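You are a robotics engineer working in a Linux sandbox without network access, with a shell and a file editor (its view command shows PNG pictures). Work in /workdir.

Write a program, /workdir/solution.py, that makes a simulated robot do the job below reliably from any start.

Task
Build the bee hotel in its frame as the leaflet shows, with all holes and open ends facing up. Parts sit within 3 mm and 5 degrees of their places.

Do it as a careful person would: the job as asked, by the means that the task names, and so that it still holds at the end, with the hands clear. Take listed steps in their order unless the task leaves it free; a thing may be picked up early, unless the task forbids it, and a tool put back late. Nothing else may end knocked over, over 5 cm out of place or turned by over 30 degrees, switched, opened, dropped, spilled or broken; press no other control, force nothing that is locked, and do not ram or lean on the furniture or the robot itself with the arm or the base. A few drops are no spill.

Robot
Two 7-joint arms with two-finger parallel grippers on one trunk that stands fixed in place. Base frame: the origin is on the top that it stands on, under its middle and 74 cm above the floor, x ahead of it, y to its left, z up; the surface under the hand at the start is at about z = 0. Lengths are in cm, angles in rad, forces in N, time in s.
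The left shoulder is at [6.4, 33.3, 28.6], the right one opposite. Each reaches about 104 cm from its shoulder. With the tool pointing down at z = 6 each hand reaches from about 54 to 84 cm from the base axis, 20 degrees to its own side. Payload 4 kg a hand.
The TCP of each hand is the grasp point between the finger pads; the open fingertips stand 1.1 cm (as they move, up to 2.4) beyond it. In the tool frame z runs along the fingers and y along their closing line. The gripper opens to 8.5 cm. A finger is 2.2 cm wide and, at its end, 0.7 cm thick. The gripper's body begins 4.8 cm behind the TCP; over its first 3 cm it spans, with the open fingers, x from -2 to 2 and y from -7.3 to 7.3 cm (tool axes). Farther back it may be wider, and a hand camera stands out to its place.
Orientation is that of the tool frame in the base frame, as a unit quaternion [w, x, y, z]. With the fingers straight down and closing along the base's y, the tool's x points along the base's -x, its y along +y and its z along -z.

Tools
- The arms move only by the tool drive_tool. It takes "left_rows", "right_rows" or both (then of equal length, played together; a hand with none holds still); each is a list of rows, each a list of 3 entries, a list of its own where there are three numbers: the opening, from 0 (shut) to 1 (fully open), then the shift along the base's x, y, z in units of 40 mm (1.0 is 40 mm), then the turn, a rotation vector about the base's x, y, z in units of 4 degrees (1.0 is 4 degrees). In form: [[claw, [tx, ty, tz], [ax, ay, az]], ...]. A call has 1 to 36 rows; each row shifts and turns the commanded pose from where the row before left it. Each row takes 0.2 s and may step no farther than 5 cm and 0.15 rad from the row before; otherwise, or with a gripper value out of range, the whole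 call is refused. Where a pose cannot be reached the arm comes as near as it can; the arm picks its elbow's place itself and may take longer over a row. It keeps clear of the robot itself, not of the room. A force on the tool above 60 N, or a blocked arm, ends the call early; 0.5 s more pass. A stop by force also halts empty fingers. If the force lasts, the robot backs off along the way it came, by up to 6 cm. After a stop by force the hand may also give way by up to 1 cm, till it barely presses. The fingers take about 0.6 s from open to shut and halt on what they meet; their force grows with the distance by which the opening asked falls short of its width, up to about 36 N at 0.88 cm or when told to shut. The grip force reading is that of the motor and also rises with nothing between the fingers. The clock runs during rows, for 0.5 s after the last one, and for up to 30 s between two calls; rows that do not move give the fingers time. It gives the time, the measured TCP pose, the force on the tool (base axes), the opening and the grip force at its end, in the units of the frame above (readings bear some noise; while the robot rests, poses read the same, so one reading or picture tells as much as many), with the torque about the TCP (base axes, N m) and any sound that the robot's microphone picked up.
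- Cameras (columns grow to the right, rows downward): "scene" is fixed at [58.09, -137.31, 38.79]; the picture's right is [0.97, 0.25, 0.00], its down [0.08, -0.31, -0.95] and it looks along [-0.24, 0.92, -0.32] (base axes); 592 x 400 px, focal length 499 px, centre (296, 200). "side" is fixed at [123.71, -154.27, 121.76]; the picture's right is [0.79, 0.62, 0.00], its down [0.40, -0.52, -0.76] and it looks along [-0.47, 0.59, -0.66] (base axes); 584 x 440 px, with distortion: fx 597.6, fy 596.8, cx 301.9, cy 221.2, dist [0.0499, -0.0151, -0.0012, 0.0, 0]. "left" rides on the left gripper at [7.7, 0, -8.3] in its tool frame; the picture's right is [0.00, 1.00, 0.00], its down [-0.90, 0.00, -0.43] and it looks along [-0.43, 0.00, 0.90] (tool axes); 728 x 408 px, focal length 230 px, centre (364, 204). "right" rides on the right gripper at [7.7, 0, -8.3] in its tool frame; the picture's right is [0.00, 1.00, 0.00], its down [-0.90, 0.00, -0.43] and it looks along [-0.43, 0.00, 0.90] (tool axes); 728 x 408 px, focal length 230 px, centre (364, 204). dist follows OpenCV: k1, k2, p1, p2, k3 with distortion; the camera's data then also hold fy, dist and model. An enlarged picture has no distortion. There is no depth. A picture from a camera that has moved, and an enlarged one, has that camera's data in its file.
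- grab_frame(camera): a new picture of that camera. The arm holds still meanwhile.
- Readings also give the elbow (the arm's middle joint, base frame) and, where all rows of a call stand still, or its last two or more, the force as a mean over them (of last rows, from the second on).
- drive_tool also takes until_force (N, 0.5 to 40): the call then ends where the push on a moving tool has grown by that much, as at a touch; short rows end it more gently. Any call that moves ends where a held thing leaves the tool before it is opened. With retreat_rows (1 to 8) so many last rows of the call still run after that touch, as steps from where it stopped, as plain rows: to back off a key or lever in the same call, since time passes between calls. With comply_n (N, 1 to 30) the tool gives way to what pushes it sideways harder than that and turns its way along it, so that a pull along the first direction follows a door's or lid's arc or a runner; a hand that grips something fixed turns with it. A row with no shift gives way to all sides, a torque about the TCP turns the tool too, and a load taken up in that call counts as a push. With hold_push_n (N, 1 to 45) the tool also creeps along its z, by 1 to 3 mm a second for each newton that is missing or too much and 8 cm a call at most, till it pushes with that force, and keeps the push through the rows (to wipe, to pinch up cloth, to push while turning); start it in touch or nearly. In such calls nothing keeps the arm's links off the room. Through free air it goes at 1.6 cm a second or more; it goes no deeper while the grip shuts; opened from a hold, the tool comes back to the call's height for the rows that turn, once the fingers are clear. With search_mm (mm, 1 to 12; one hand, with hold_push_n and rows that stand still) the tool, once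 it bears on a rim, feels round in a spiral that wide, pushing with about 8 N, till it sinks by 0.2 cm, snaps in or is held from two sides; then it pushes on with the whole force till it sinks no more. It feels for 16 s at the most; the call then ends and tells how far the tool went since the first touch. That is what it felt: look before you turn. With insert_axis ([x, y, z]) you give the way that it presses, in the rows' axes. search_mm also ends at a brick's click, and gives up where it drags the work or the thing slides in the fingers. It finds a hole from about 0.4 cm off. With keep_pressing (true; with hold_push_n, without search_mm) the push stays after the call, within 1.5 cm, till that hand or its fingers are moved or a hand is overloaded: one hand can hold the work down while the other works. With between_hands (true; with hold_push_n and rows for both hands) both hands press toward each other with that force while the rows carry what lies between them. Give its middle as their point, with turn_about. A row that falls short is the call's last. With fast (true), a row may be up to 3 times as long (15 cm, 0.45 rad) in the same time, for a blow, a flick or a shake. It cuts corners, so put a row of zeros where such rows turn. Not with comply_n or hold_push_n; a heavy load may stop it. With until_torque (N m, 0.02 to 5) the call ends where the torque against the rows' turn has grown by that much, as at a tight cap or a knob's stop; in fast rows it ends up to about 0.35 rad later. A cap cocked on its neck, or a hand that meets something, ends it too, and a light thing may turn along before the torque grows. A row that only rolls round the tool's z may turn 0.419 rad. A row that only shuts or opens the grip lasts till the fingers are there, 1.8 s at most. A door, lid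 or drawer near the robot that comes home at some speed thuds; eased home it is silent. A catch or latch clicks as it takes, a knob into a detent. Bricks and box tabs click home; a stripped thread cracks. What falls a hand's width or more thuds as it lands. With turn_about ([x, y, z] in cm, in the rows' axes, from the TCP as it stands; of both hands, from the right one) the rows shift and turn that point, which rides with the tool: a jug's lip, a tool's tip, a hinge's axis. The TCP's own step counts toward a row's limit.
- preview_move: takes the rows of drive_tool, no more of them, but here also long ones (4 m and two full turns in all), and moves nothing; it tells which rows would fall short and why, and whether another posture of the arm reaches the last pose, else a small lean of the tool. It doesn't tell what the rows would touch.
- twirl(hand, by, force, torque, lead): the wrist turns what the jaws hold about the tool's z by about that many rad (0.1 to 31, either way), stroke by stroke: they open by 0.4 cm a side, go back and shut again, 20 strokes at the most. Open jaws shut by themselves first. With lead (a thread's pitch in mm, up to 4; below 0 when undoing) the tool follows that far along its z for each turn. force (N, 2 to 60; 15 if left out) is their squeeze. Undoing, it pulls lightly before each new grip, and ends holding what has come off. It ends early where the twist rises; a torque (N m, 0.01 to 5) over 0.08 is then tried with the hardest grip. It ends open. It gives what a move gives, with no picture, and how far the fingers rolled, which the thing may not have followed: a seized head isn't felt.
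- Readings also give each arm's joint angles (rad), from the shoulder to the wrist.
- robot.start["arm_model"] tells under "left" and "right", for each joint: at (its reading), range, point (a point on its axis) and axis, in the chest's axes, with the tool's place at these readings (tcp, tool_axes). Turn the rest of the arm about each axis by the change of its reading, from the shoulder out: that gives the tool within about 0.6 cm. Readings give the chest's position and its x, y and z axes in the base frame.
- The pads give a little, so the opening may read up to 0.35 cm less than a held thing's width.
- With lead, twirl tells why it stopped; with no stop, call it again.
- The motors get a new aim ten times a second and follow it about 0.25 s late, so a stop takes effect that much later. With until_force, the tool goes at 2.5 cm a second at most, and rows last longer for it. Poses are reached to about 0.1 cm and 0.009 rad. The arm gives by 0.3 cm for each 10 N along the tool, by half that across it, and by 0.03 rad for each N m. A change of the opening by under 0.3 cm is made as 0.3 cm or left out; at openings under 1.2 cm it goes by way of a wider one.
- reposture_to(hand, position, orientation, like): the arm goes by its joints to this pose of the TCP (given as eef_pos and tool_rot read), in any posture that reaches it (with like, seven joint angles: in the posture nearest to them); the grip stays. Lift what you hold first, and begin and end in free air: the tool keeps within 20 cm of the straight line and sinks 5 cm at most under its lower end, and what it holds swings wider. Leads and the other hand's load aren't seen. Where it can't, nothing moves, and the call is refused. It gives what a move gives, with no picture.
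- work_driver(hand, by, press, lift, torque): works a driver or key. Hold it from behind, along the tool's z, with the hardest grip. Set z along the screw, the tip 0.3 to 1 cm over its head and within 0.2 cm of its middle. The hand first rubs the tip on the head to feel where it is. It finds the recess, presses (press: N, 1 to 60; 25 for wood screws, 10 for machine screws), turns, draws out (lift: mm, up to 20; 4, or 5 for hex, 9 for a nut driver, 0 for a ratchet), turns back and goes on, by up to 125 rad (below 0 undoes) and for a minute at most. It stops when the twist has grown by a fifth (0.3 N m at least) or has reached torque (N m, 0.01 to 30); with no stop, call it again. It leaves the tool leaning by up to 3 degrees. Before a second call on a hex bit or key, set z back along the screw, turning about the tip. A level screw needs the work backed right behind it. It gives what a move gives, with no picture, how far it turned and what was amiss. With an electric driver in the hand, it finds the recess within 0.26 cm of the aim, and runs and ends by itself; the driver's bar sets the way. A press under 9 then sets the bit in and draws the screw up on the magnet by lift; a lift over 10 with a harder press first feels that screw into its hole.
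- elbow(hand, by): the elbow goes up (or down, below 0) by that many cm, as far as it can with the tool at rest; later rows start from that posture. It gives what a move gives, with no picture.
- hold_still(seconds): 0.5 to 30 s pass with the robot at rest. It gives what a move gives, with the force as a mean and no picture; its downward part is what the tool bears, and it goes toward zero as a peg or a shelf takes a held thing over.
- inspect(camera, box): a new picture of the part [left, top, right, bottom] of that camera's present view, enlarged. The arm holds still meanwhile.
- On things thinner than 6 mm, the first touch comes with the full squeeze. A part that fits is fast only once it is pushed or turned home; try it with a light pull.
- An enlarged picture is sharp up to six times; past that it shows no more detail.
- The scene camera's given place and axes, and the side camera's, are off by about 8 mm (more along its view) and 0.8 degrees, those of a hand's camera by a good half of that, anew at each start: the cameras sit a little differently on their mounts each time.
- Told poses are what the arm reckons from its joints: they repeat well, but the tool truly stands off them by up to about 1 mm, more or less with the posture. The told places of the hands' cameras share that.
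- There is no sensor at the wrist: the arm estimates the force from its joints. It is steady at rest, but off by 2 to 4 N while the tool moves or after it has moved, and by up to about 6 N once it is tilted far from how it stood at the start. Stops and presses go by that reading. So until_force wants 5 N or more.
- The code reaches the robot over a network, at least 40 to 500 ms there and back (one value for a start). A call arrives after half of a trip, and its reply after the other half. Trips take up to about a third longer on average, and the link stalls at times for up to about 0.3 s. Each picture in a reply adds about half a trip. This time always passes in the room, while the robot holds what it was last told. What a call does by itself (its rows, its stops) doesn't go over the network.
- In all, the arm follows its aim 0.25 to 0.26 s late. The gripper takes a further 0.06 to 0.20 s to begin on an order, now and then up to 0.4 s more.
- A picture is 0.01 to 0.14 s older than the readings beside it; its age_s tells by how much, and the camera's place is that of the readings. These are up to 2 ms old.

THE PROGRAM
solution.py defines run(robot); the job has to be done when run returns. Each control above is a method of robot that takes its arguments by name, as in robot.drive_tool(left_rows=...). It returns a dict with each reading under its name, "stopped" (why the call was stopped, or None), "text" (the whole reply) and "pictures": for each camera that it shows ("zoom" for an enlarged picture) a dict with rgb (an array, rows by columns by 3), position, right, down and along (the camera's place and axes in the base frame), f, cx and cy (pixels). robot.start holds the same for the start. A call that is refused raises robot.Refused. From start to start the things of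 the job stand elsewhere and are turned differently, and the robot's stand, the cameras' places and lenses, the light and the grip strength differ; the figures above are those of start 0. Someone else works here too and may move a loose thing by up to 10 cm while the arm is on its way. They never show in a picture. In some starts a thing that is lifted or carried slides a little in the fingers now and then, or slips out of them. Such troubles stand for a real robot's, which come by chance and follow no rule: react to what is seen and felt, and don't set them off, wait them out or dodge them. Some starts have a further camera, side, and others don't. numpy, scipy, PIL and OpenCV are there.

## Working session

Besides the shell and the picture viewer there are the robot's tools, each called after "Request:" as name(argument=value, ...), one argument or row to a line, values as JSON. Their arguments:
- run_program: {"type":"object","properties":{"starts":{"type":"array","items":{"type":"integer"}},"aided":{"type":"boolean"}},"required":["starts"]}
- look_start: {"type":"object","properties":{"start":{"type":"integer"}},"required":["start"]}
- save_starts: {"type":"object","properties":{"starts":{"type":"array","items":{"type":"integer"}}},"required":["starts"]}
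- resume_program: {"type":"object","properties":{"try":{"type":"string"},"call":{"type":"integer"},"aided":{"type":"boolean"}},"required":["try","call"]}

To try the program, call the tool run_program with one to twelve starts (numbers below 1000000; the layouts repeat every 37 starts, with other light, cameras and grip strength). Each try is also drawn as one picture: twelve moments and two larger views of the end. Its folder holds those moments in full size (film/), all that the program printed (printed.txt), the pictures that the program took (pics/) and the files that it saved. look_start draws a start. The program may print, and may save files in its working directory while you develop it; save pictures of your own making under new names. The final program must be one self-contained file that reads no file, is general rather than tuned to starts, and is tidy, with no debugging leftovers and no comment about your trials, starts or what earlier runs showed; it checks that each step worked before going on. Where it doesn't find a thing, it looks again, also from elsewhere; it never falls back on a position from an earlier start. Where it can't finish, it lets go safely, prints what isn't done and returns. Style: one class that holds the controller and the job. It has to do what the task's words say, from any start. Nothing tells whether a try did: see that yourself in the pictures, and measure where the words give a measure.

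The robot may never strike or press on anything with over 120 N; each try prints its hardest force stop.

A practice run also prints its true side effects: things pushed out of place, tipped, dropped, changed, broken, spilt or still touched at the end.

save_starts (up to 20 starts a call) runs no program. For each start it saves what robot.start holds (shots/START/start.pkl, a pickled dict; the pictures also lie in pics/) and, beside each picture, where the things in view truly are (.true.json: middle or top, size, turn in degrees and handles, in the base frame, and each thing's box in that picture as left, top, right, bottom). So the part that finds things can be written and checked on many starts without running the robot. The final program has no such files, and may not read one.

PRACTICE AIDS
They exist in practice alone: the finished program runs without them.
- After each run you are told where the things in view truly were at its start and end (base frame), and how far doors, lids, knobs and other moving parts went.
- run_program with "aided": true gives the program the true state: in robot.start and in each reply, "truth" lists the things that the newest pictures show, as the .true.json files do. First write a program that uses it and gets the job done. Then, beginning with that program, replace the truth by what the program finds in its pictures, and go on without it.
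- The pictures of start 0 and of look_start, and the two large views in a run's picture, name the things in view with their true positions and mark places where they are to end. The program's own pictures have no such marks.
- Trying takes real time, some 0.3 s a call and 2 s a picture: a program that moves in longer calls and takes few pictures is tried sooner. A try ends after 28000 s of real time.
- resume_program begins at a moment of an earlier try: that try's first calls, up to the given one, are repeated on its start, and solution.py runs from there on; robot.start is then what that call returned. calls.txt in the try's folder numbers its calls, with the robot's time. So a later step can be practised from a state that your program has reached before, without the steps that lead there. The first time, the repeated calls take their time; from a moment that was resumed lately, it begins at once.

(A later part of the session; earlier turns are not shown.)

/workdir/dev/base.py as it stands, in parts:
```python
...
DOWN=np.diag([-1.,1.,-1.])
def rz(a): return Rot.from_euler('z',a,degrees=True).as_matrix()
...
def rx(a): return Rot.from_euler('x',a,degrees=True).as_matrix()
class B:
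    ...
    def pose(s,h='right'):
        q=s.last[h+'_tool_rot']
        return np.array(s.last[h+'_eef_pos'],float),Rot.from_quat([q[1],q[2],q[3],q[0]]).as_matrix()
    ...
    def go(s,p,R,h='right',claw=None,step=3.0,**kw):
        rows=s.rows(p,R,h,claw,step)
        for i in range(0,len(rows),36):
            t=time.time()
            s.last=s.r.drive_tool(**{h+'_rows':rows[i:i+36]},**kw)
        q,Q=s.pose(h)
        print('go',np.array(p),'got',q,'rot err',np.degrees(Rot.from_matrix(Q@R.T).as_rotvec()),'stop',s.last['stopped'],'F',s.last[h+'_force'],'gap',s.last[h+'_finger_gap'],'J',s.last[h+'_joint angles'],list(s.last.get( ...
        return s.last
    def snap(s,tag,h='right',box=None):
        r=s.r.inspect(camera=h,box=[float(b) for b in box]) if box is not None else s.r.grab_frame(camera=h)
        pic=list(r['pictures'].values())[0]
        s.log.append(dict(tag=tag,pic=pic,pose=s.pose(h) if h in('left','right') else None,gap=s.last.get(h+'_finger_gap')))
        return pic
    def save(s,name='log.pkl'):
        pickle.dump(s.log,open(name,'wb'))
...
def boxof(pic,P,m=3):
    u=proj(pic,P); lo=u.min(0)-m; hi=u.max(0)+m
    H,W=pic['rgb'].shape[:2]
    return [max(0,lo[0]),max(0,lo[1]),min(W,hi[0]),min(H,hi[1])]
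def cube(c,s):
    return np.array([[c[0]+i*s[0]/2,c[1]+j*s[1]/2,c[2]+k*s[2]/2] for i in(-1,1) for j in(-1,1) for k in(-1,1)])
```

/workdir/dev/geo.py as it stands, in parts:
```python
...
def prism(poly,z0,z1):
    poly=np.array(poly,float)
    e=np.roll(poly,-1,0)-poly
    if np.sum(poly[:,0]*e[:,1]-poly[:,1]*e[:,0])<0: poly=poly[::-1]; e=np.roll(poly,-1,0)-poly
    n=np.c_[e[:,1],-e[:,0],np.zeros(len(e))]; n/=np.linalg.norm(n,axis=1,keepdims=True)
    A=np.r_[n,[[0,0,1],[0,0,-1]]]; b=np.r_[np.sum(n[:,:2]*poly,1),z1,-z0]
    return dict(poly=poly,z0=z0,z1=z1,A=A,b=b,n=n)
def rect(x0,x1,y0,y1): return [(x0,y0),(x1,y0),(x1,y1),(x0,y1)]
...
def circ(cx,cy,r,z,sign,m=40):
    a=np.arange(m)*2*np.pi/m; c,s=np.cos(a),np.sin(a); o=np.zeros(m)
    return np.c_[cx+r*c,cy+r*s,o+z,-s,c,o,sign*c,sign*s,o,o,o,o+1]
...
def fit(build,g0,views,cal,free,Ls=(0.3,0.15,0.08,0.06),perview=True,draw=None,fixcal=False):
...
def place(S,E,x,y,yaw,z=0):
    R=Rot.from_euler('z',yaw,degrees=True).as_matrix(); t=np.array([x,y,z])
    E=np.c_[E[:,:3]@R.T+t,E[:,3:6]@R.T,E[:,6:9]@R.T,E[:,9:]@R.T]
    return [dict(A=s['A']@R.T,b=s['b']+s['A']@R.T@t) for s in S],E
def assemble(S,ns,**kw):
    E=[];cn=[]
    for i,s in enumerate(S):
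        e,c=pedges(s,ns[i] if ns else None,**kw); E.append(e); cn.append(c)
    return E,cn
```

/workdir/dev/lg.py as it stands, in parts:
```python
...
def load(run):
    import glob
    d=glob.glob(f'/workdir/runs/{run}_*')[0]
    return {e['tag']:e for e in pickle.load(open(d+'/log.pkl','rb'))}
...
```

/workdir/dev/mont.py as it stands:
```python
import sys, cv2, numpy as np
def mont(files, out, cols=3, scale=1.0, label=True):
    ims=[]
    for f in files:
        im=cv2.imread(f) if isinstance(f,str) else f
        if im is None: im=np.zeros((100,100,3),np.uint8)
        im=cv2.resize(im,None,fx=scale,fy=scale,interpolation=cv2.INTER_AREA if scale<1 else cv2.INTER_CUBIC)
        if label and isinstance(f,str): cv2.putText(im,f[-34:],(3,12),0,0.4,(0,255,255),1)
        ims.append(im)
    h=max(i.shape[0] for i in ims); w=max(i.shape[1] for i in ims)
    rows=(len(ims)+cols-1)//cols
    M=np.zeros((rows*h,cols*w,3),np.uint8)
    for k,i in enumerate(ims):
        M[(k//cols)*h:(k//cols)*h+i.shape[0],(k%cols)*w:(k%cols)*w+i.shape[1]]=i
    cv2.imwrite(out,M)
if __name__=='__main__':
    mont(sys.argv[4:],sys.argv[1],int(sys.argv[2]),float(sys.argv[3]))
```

View /workdir/dev/m1.png

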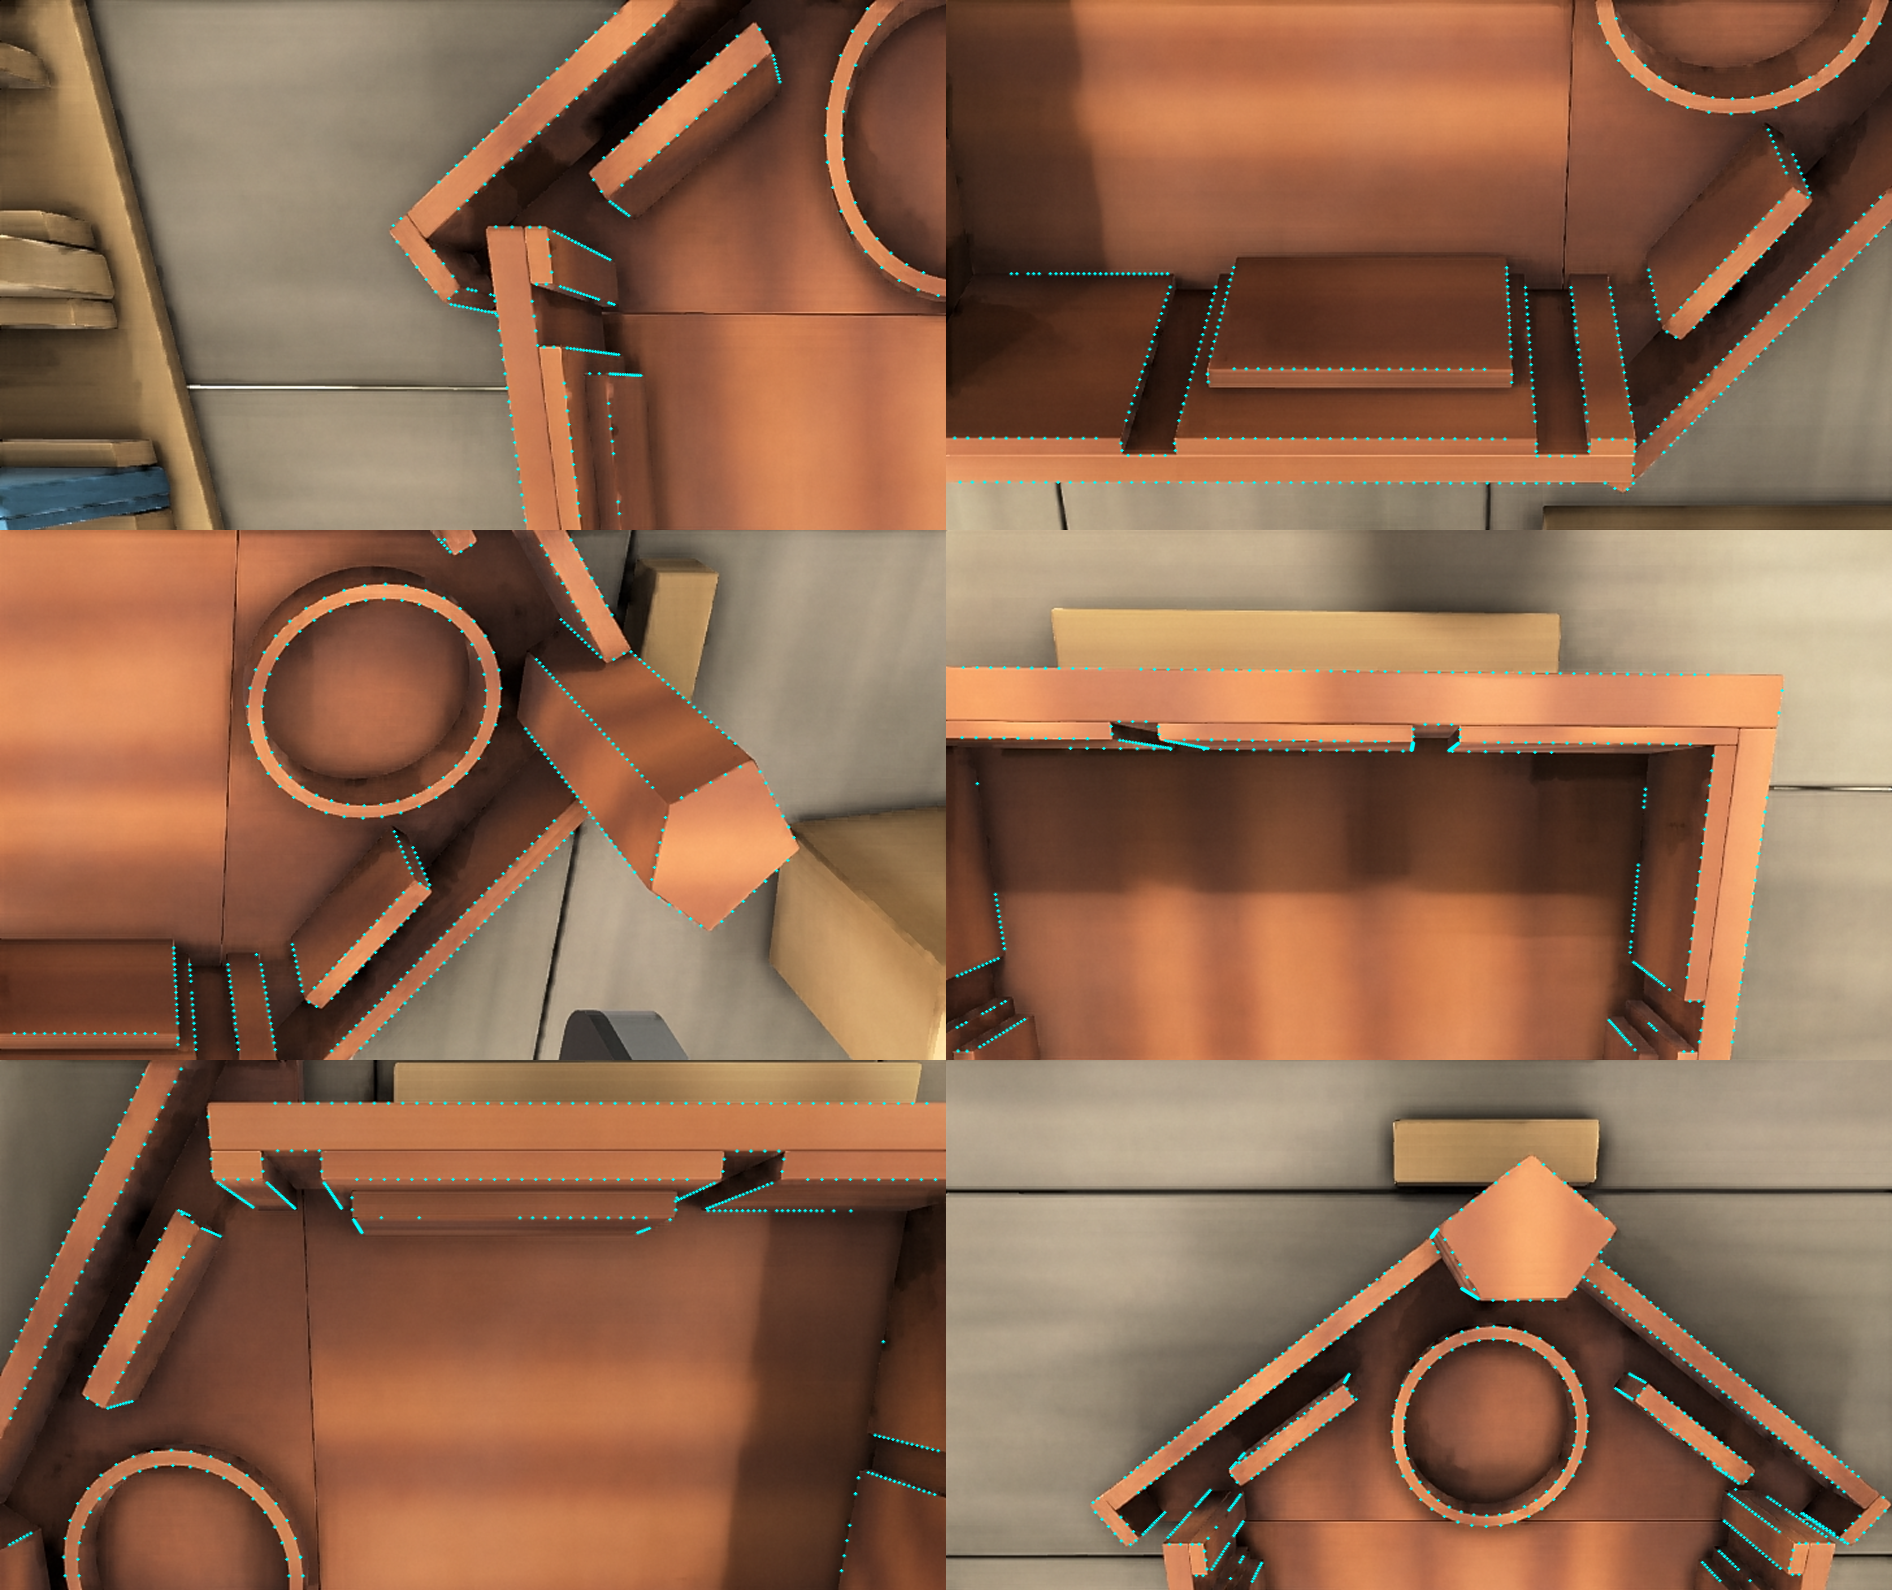

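```bash
cd /workdir/dev; cat > ff3.py <<'EOF'
from fitframe import *
import json
L=load('006'); L.update(load('005')); cal=np.load('/workdir/dev/cal0.npy')
g.update(json.load(open('frame.json'))); g.update(X=53.08,Y=-49.04,yaw=0)
for k in g:
    if k in('H','F','Hd','Hr','Hi','Hp','Hc'): g[k]-=0.3
    elif k not in('X','Y','yaw','pitch'): g[k]*=0.996
tags=[t for t in L if t[0] in 'abcdh' and 'z' in t]+['f0z','f90z','f180z','f270z']
views=[L[t]['pic'] for t in tags]
g,cal=fit(build,g,views,cal,list(g),Ls=(0.15,0.08,0.06),fixcal=True)
json.dump({k:float(v) for k,v in g.items()},open('frame2.json','w'))
EOF
python3 ff3.py
cat > fparts.py <<'EOF'
from geo import *
L=load('006'); L.update(load('005')); cal=np.load('/workdir/dev/cal0.npy')
def plate(g,ns):
    G=type('G',(),g)
    S=[prism(rect(-G.a,G.a,-G.b,G.b),0,G.t),prism(rect(-G.ha,G.ha,-G.hb,G.hb),G.t,G.H)]
    E,cn=assemble(S,ns,bottom=True)
    for x,y,r in((-G.x0,-G.y1,G.r0),(-G.x0,-G.y0,G.r1),(-G.x0,G.y0,G.r0),(-G.x0,G.y1,G.r1)):
        for s in(1,-1): E.append(circ(s*x,s*y,r,G.t,-1))
    S,E=place(S,np.concatenate(E),G.X,G.Y,G.yaw); return S,E,cn
g=dict(X=55.7,Y=-80.1,yaw=-3,a=3.7,b=8.3,t=1.0,ha=3.0,hb=0.55,H=3.4,x0=1.85,y0=2.7,y1=6.3,r0=0.93,r1=1.28)
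fit(plate,g,[L[t]['pic'] for t in('fz0','gz0','gz1')],cal,list(g),Ls=(0.3,0.2,0.1,0.06),fixcal=True,draw=[0,1])
import shutil; shutil.copy('m1.png','m2.png')
def rack(g,ns):
    G=type('G',(),g); S=[]
    S.append(prism(rect(G.bx0,G.bx1,G.by-G.bl,G.by+G.bl),0.6,G.bh))
    for a,b in((-G.bl,-G.d1),(-G.d0,G.d0),(G.d1,G.bl)): S.append(prism(rect(G.bx1,G.bx2,G.by+a,G.by+b),0.6,G.bh))
    S.append(prism(rect(G.px-G.pt,G.px+G.pt,G.py-G.pl,G.py+G.pl),0.6,G.ph))
    for y in(G.y1,G.y2): S.append(prism(rect(G.dx-G.dt,G.dx+G.dt,y-G.dl,y+G.dl),0.6,G.dh))
    for x in(G.x1,G.x2): S.append(prism(rect(x-G.rt,x+G.rt,G.ry-G.rl,G.ry+G.rl),0.6,G.rh))
    E,cn=assemble(S,ns); E=np.concatenate(E)
    S,E=place(S,E,0,0,0); return S,E,cn
g=dict(bx0=41,bx1=41.7,bx2=42,by=-79,bl=8.7,d0=2.48,d1=3.4,bh=6.6,px=36.5,pt=0.5,py=-79,pl=8.7,ph=6.6,y1=-83.7,y2=-74.3,dx=46.5,dt=0.4,dl=2.7,dh=6.6,x1=31.5,x2=26.5,rt=0.5,ry=-79,rl=6.25,rh=9.4)
fit(rack,g,[L[t]['pic'] for t in('ez0','ez1','ez2','fz1','fz2','gz0','gz1','gz2','f0z','f180z')],cal,list(g),Ls=(0.2,0.15,0.1,0.06),fixcal=True,draw=[1,3,6,7])
EOF
python3 fparts.py; python3 mont.py m1.png 1 0.9 m1.png m2.png
```

```text
0.15 16595 med 0.0073 [ 0.105 -0.237  0.592] [-0.324  0.303 -0.089]
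0.08 16435 med 0.0066 [ 0.105 -0.237  0.592] [-0.32   0.306 -0.087]
0.06 16399 med 0.0065 [ 0.105 -0.237  0.592] [-0.318  0.307 -0.086]
{'X': 53.113, 'Y': -49.074, 'yaw': -0.085, 'W': 9.624, 'Wi': 8.89, 'Wl': 8.437, 'H': 6.928, 'F': 0.943, 'bw': 0.88, 'bl': 1.184, 'Ls': 16.856, 'g1a': 6.163, 'g1b': 7.275, 'g2a': 14.803, 'g2b': 15.906, 'l0': 7.725, 'l1': 14.338, 'Wd': 7.945, 'Hd': 5.269, 'd0': 2.485, 'd1': 3.401, 'pitch': 34.996, 'apex': 26.065, 'r0': 2.434, 'r1': 15.003, 'r2': 15.54, 'rt': 0.591, 're': 1.693, 'Hr': 3.885, 'i0': 6.723, 'i1': 11.221, 'ia': 1.702, 'ib': 2.293, 'Hi': 3.891, 'p0': 26.059, 'p1': 24.732, 'p1y': 1.9, 'p2': 23.331, 'p2y': 0.954, 'Hp': 9.739, 'cx': 19.168, 'ro': 3.139, 'ri': 2.773, 'Hc': 2.502}
[[-0.001  0.02   0.017 -0.006 -0.016 -0.011 -0.009  0.004  0.005]
 [ 0.001  0.021  0.006  0.01  -0.033 -0.002 -0.018 -0.006  0.01 ]
 [-0.015 -0.003  0.034  0.001 -0.013  0.006  0.004 -0.002 -0.001]]
0.3 762 med 0.0125 [ 0.105 -0.237  0.592] [-0.358  0.287 -0.097]
0.2 776 med 0.0054 [ 0.105 -0.237  0.592] [-0.352  0.28  -0.099]
0.1 1280 med 0.0052 [ 0.105 -0.237  0.592] [-0.337  0.274 -0.101]
0.06 1710 med 0.0041 [ 0.105 -0.237  0.592] [-0.257  0.269 -0.103]
{'X': 55.754, 'Y': -80.202, 'yaw': -3.129, 'a': 3.795, 'b': 8.58, 't': -0.001, 'ha': 3.049, 'hb': 0.535, 'H': 2.473, 'x0': 1.907, 'y0': 2.886, 'y1': 6.495, 'r0': 0.934, 'r1': 1.295}
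[[ 0.009 -0.165]
 [-0.004  0.409]
 [ 0.003 -0.008]]
0.2 5102 med 0.0197 [ 0.105 -0.237  0.592] [-0.172  0.301 -0.112]
0.15 5228 med 0.0131 [ 0.105 -0.237  0.592] [-0.238  0.269 -0.163]
0.1 5203 med 0.011 [ 0.105 -0.237  0.592] [-0.244  0.262 -0.174]
0.06 5111 med 0.0105 [ 0.105 -0.237  0.592] [-0.248  0.273 -0.176]
{'bx0': 41.075, 'bx1': 41.704, 'bx2': 42.071, 'by': -79.057, 'bl': 8.578, 'd0': 2.475, 'd1': 3.387, 'bh': 6.315, 'px': 36.567, 'pt': 0.458, 'py': -79.064, 'pl': 8.656, 'ph': 6.376, 'y1': -83.759, 'y2': -74.356, 'dx': 46.571, 'dt': 0.359, 'dl': 2.688, 'dh': 6.408, 'x1': 31.556, 'x2': 26.571, 'rt': 0.436, 'ry': -79.052, 'rl': 6.209, 'rh': 9.154}
[[-0.015 -0.04  -0.003  0.063  0.066]
 [-0.004  0.004 -0.001 -0.056  0.043]
 [-0.009  0.023  0.08  -0.007 -0.026]]
```

View /workdir/dev/m1.png

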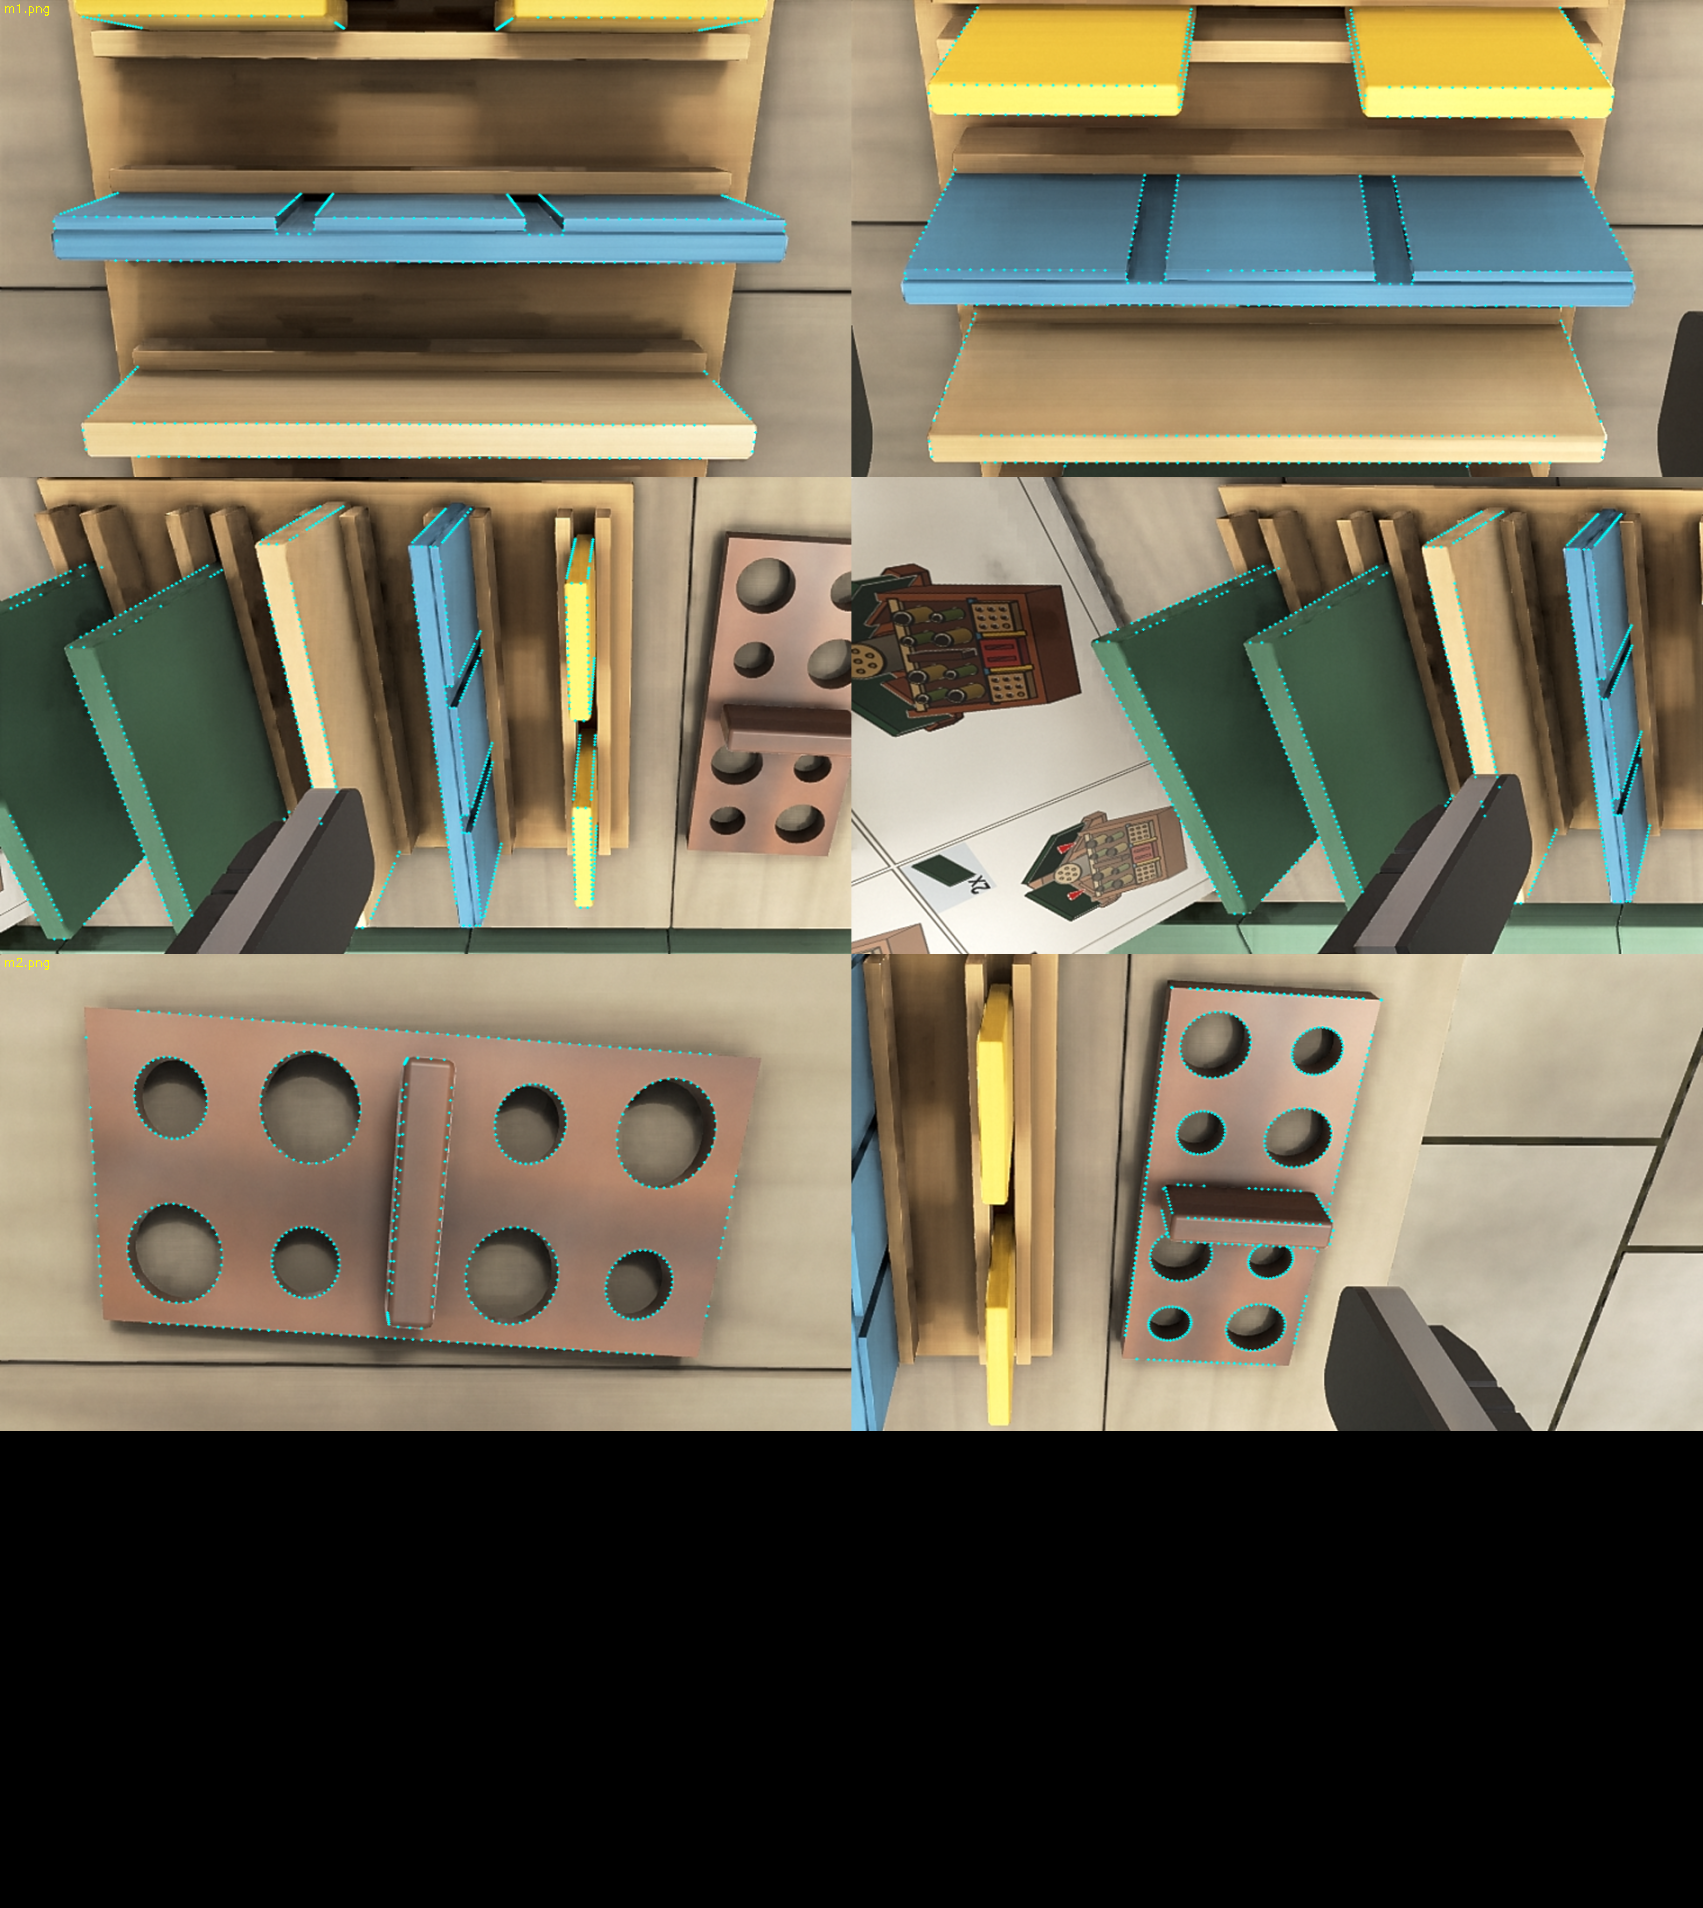

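```bash
cd /workdir; python3 - <<'EOF'
import json,glob,collections
S=collections.defaultdict(set)
for f in glob.glob('shots/*/pics/*.true.json'):
    for t in json.load(open(f))['things']: S[t['name']].add((tuple(t['size']),tuple(t['foot_top_z']),t['tilt']))
for k,v in S.items(): print(k,v)
EOF
cat dev/base.py > solution.py; cat >> solution.py <<'EOF'
def run(robot):
    b=B(robot)
    b.go([42,-50,16],rz(90)@DOWN)
    def step(d,w=[0,0,0],claw=1,n=1):
        b.last=robot.drive_tool(right_rows=[[claw,[x/4 for x in d],[x/4 for x in w]]]*n)
        p,R=b.pose()
        print(d,w,p,np.degrees(Rot.from_matrix(R@(rz(90)@DOWN).T).as_rotvec()).round(2),b.last['right_joint angles'],b.last['right_force'],b.last['right_finger_gap'],b.last['right_grip_force'],b.last['t'])
    for s in (1,-1):
        for i in range(8): step([0.03*s,0,0])
    for s in (1,-1):
        for i in range(8): step([0,0.03*s,0])
    for s in (1,-1):
        for i in range(8): step([0,0,0],[0,0,0.12*s])
    for i in range(3):
        step([0,0,1]); step([0,0,-1])
    for i in range(3):
        step([0,0,0],[0,0,2]); step([0,0,0],[0,0,-2])
    for i in range(2):
        step([1,0,0]); step([-1,0,0]); step([-1,0,0]); step([1,0,0])
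    b.go([45,-30,20],rz(90)@DOWN)
    b.go([45,0,18],rx(-55)@rz(-90)@DOWN,h='left') if False else None
    for c in (1,0.8,0.6,0.4,0.3,0.2,0.1,0):
        step([0,0,0],claw=c)
        b.snap(f'h{c}')
        p=robot.start['pictures']['scene']
        b.snap(f's{c}',h='scene',box=boxof(p,cube([45,-30,27],[18,8,22])))
    b.save()
EOF
```

```text
grooved shelf board {((17.4, 1.0, 6.0), (0.6, 6.6), 0)}
plain shelf board {((17.4, 1.0, 6.0), (0.6, 6.6), 0)}
divider board {((5.4, 0.8, 6.0), (0.6, 6.6), 0)}
drilled block {((4.9, 4.8, 7.4), (0.0, 7.4), 0)}
roof board {((12.5, 1.0, 8.8), (0.6, 9.4), 0)}
lacewing block {((4.9, 4.8, 7.4), (0.0, 7.4), 0)}
cane plate {((16.6, 7.4, 3.4), (0.0, 3.4), 0)}
thick bamboo cane {((2.4, 2.4, 8.9), (0.0, 8.9), 0)}
thin bamboo cane {((1.7, 1.7, 8.9), (0.0, 8.9), 0)}
```

Request:
run_program(
  starts=[0],
)

```text
start 0: the program ran to its end; ended at 92 s after 94 calls; force stops 0; side effects: none; picture: runs/007_start0/film.png
truly, at the start (base frame, cm): grooved shelf board middle [41.5, -79.0, 3.6], turned 90.0 degrees; plain shelf board middle [36.5, -79.0, 3.6], turned 90.0 degrees; divider board middle [46.5, -83.7, 3.6], turned 90.0 degrees; drilled block middle [17.6, -18.2, 3.7], turned 24.0 degrees; roof board middle [31.5, -79.0, 5.0], turned 90.0 degrees; divider board middle [46.5, -74.3, 3.6], turned 90.0 degrees; drilled block middle [18.5, -42.2, 3.7], turned -82.0 degrees; roof board middle [26.5, -79.0, 5.0], turned 90.0 degrees; lacewing block middle [49.0, -19.5, 3.7], turned -154.0 degrees; cane plate middle [55.7, -80.1, 1.7], turned 87.0 degrees; thick bamboo cane middle [42.2, -29.8, 4.5], turned -79.0 degrees; thin bamboo cane middle [29.0, -29.5, 4.5], turned 90.0 degrees; thin bamboo cane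 middle [35.0, -23.7, 4.5], turned 90.0 degrees; thick bamboo cane middle [24.3, -19.0, 4.5], turned -38.0 degrees; thick bamboo cane middle [58.9, -10.7, 4.5], turned 53.0 degrees; thin bamboo cane middle [29.0, -17.9, 4.5], turned 90.0 degrees
truly, at the end (base frame, cm): grooved shelf board middle [41.5, -79.0, 3.6], turned 90.0 degrees; plain shelf board middle [36.5, -79.0, 3.6], turned 90.0 degrees; divider board middle [46.5, -83.7, 3.6], turned 90.0 degrees; drilled block middle [17.6, -18.2, 3.7], turned 24.0 degrees; roof board middle [31.5, -79.0, 5.0], turned 90.0 degrees; divider board middle [46.5, -74.3, 3.6], turned 90.0 degrees; drilled block middle [18.5, -42.2, 3.7], turned -82.0 degrees; roof board middle [26.5, -79.0, 5.0], turned 90.0 degrees; lacewing block middle [49.0, -19.5, 3.7], turned -154.0 degrees; cane plate middle [55.7, -80.1, 1.7], turned 87.0 degrees; thick bamboo cane middle [42.2, -29.8, 4.5], turned -79.0 degrees; thin bamboo cane middle [29.0, -29.5, 4.5], turned 90.0 degrees; thin bamboo cane middle [35.0, -23.7, 4.5], turned 90.0 degrees; thick bamboo cane middle [24.3, -19.0, 4.5], turned -38.0 degrees; thick bamboo cane middle [58.9, -10.7, 4.5], turned 53.0 degrees; thin bamboo cane middle [29.0, -17.9, 4.5], turned 90.0 degrees
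 0.  ] [-0.333, 0.407, 0.133, 1.869, -0.063, 0.869, -1.075] [-0.2, -3.5, -2.4] 8.53 0.1 65.6
[-1, 0, 0] [0, 0, 0] [ 41.98 -49.93  15.94] [-0.24 -0.08  0.  ] [-0.34, 0.387, 0.134, 1.902, -0.063, 0.853, -1.065] [1.1, -4.4, -1.0] 8.53 0.0 66.6
[-1, 0, 0] [0, 0, 0] [ 41.04 -49.95  15.93] [-0.24 -0.08  0.  ] [-0.349, 0.372, 0.136, 1.929, -0.063, 0.843, -1.054] [0.0, -3.4, -2.8] 8.53 0.1 67.6
[1, 0, 0] [0, 0, 0] [ 42.04 -49.93  15.96] [-0.16  0.    0.  ] [-0.339, 0.389, 0.136, 1.899, -0.063, 0.857, -1.065] [-0.6, -2.8, -3.3] 8.53 0.0 68.6
[1, 0, 0] [0, 0, 0] [ 43.06 -49.98  15.94] [-0.32  0.    0.  ] [-0.33, 0.407, 0.136, 1.869, -0.065, 0.867, -1.073] [-0.8, -3.7, -3.9] 8.53 0.0 69.7
[-1, 0, 0] [0, 0, 0] [ 41.98 -49.99  15.93] [-0.24 -0.08  0.  ] [-0.339, 0.389, 0.138, 1.901, -0.065, 0.853, -1.061] [-1.1, -3.8, -1.8] 8.53 0.0 70.7
[-1, 0, 0] [0, 0, 0] [ 41.01 -49.91  15.98] [-0.24 -0.08  0.  ] [-0.346, 0.37, 0.14, 1.929, -0.065, 0.843, -1.052] [-0.9, -1.9, -3.0] 8.53 0.0 71.7
[1, 0, 0] [0, 0, 0] [ 41.99 -49.98  16.  ] [-0.16  0.    0.  ] [-0.337, 0.387, 0.14, 1.899, -0.065, 0.857, -1.061] [-0.6, -1.8, -2.3] 8.53 0.0 72.7
go [ 45 -30  20] got [ 44.98 -29.98  19.97] rot err [-0.162  0.     0.   ] stop None F [-0.1, -3.1, -3.1] gap 8.53 J [0.103, 0.316, 0.033, 1.852, -0.009, 0.974, -1.637] [] t 74.9 1.9
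[0, 0, 0] [0, 0, 0] [ 45.01 -30.03  19.97] [ 0.08 -0.08  0.  ] [0.096, 0.316, 0.031, 1.852, -0.014, 0.974, -1.628] [-1.0, -3.2, -2.7] 8.53 0.0 75.9
[0, 0, 0] [0, 0, 0] [ 45.01 -30.03  19.96] [ 0.08 -0.08  0.  ] [0.096, 0.316, 0.033, 1.852, -0.014, 0.974, -1.628] [-1.0, -3.2, -2.7] 6.79 0.1 78.1
[0, 0, 0] [0, 0, 0] [ 45.01 -30.03  19.96] [ 0.08 -0.08  0.  ] [0.096, 0.316, 0.033, 1.852, -0.014, 0.974, -1.628] [-0.9, -3.2, -2.8] 5.12 0.0 80.4
[0, 0, 0] [0, 0, 0] [ 45.01 -30.03  19.96] [ 0.08 -0.08  0.  ] [0.096, 0.316, 0.033, 1.852, -0.014, 0.972, -1.628] [-0.9, -3.2, -2.8] 3.41 0.1 82.6
[0, 0, 0] [0, 0, 0] [ 45.01 -30.03  19.95] [ 0.08 -0.08  0.  ] [0.096, 0.316, 0.033, 1.852, -0.014, 0.972, -1.628] [-0.9, -3.2, -2.8] 2.51 0.0 84.8
[0, 0, 0] [0, 0, 0] [ 45.01 -30.03  19.95] [ 0.08 -0.08  0.  ] [0.096, 0.316, 0.033, 1.852, -0.014, 0.972, -1.628] [-0.9, -3.2, -2.8] 1.71 0.0 86.9
[0, 0, 0] [0, 0, 0] [ 45.01 -30.03  19.95] [ 0.08 -0.08  0.  ] [0.096, 0.316, 0.033, 1.852, -0.014, 0.972, -1.628] [-0.8, -3.3, -2.8] 0.84 0.0 89.1
[0, 0, 0] [0, 0, 0] [ 45.01 -30.03  19.94] [ 0.08 -0.08  0.  ] [0.096, 0.316, 0.033, 1.852, -0.014, 0.972, -1.628] [-0.9, -3.2, -2.8] 0.0 29.1 91.2
```

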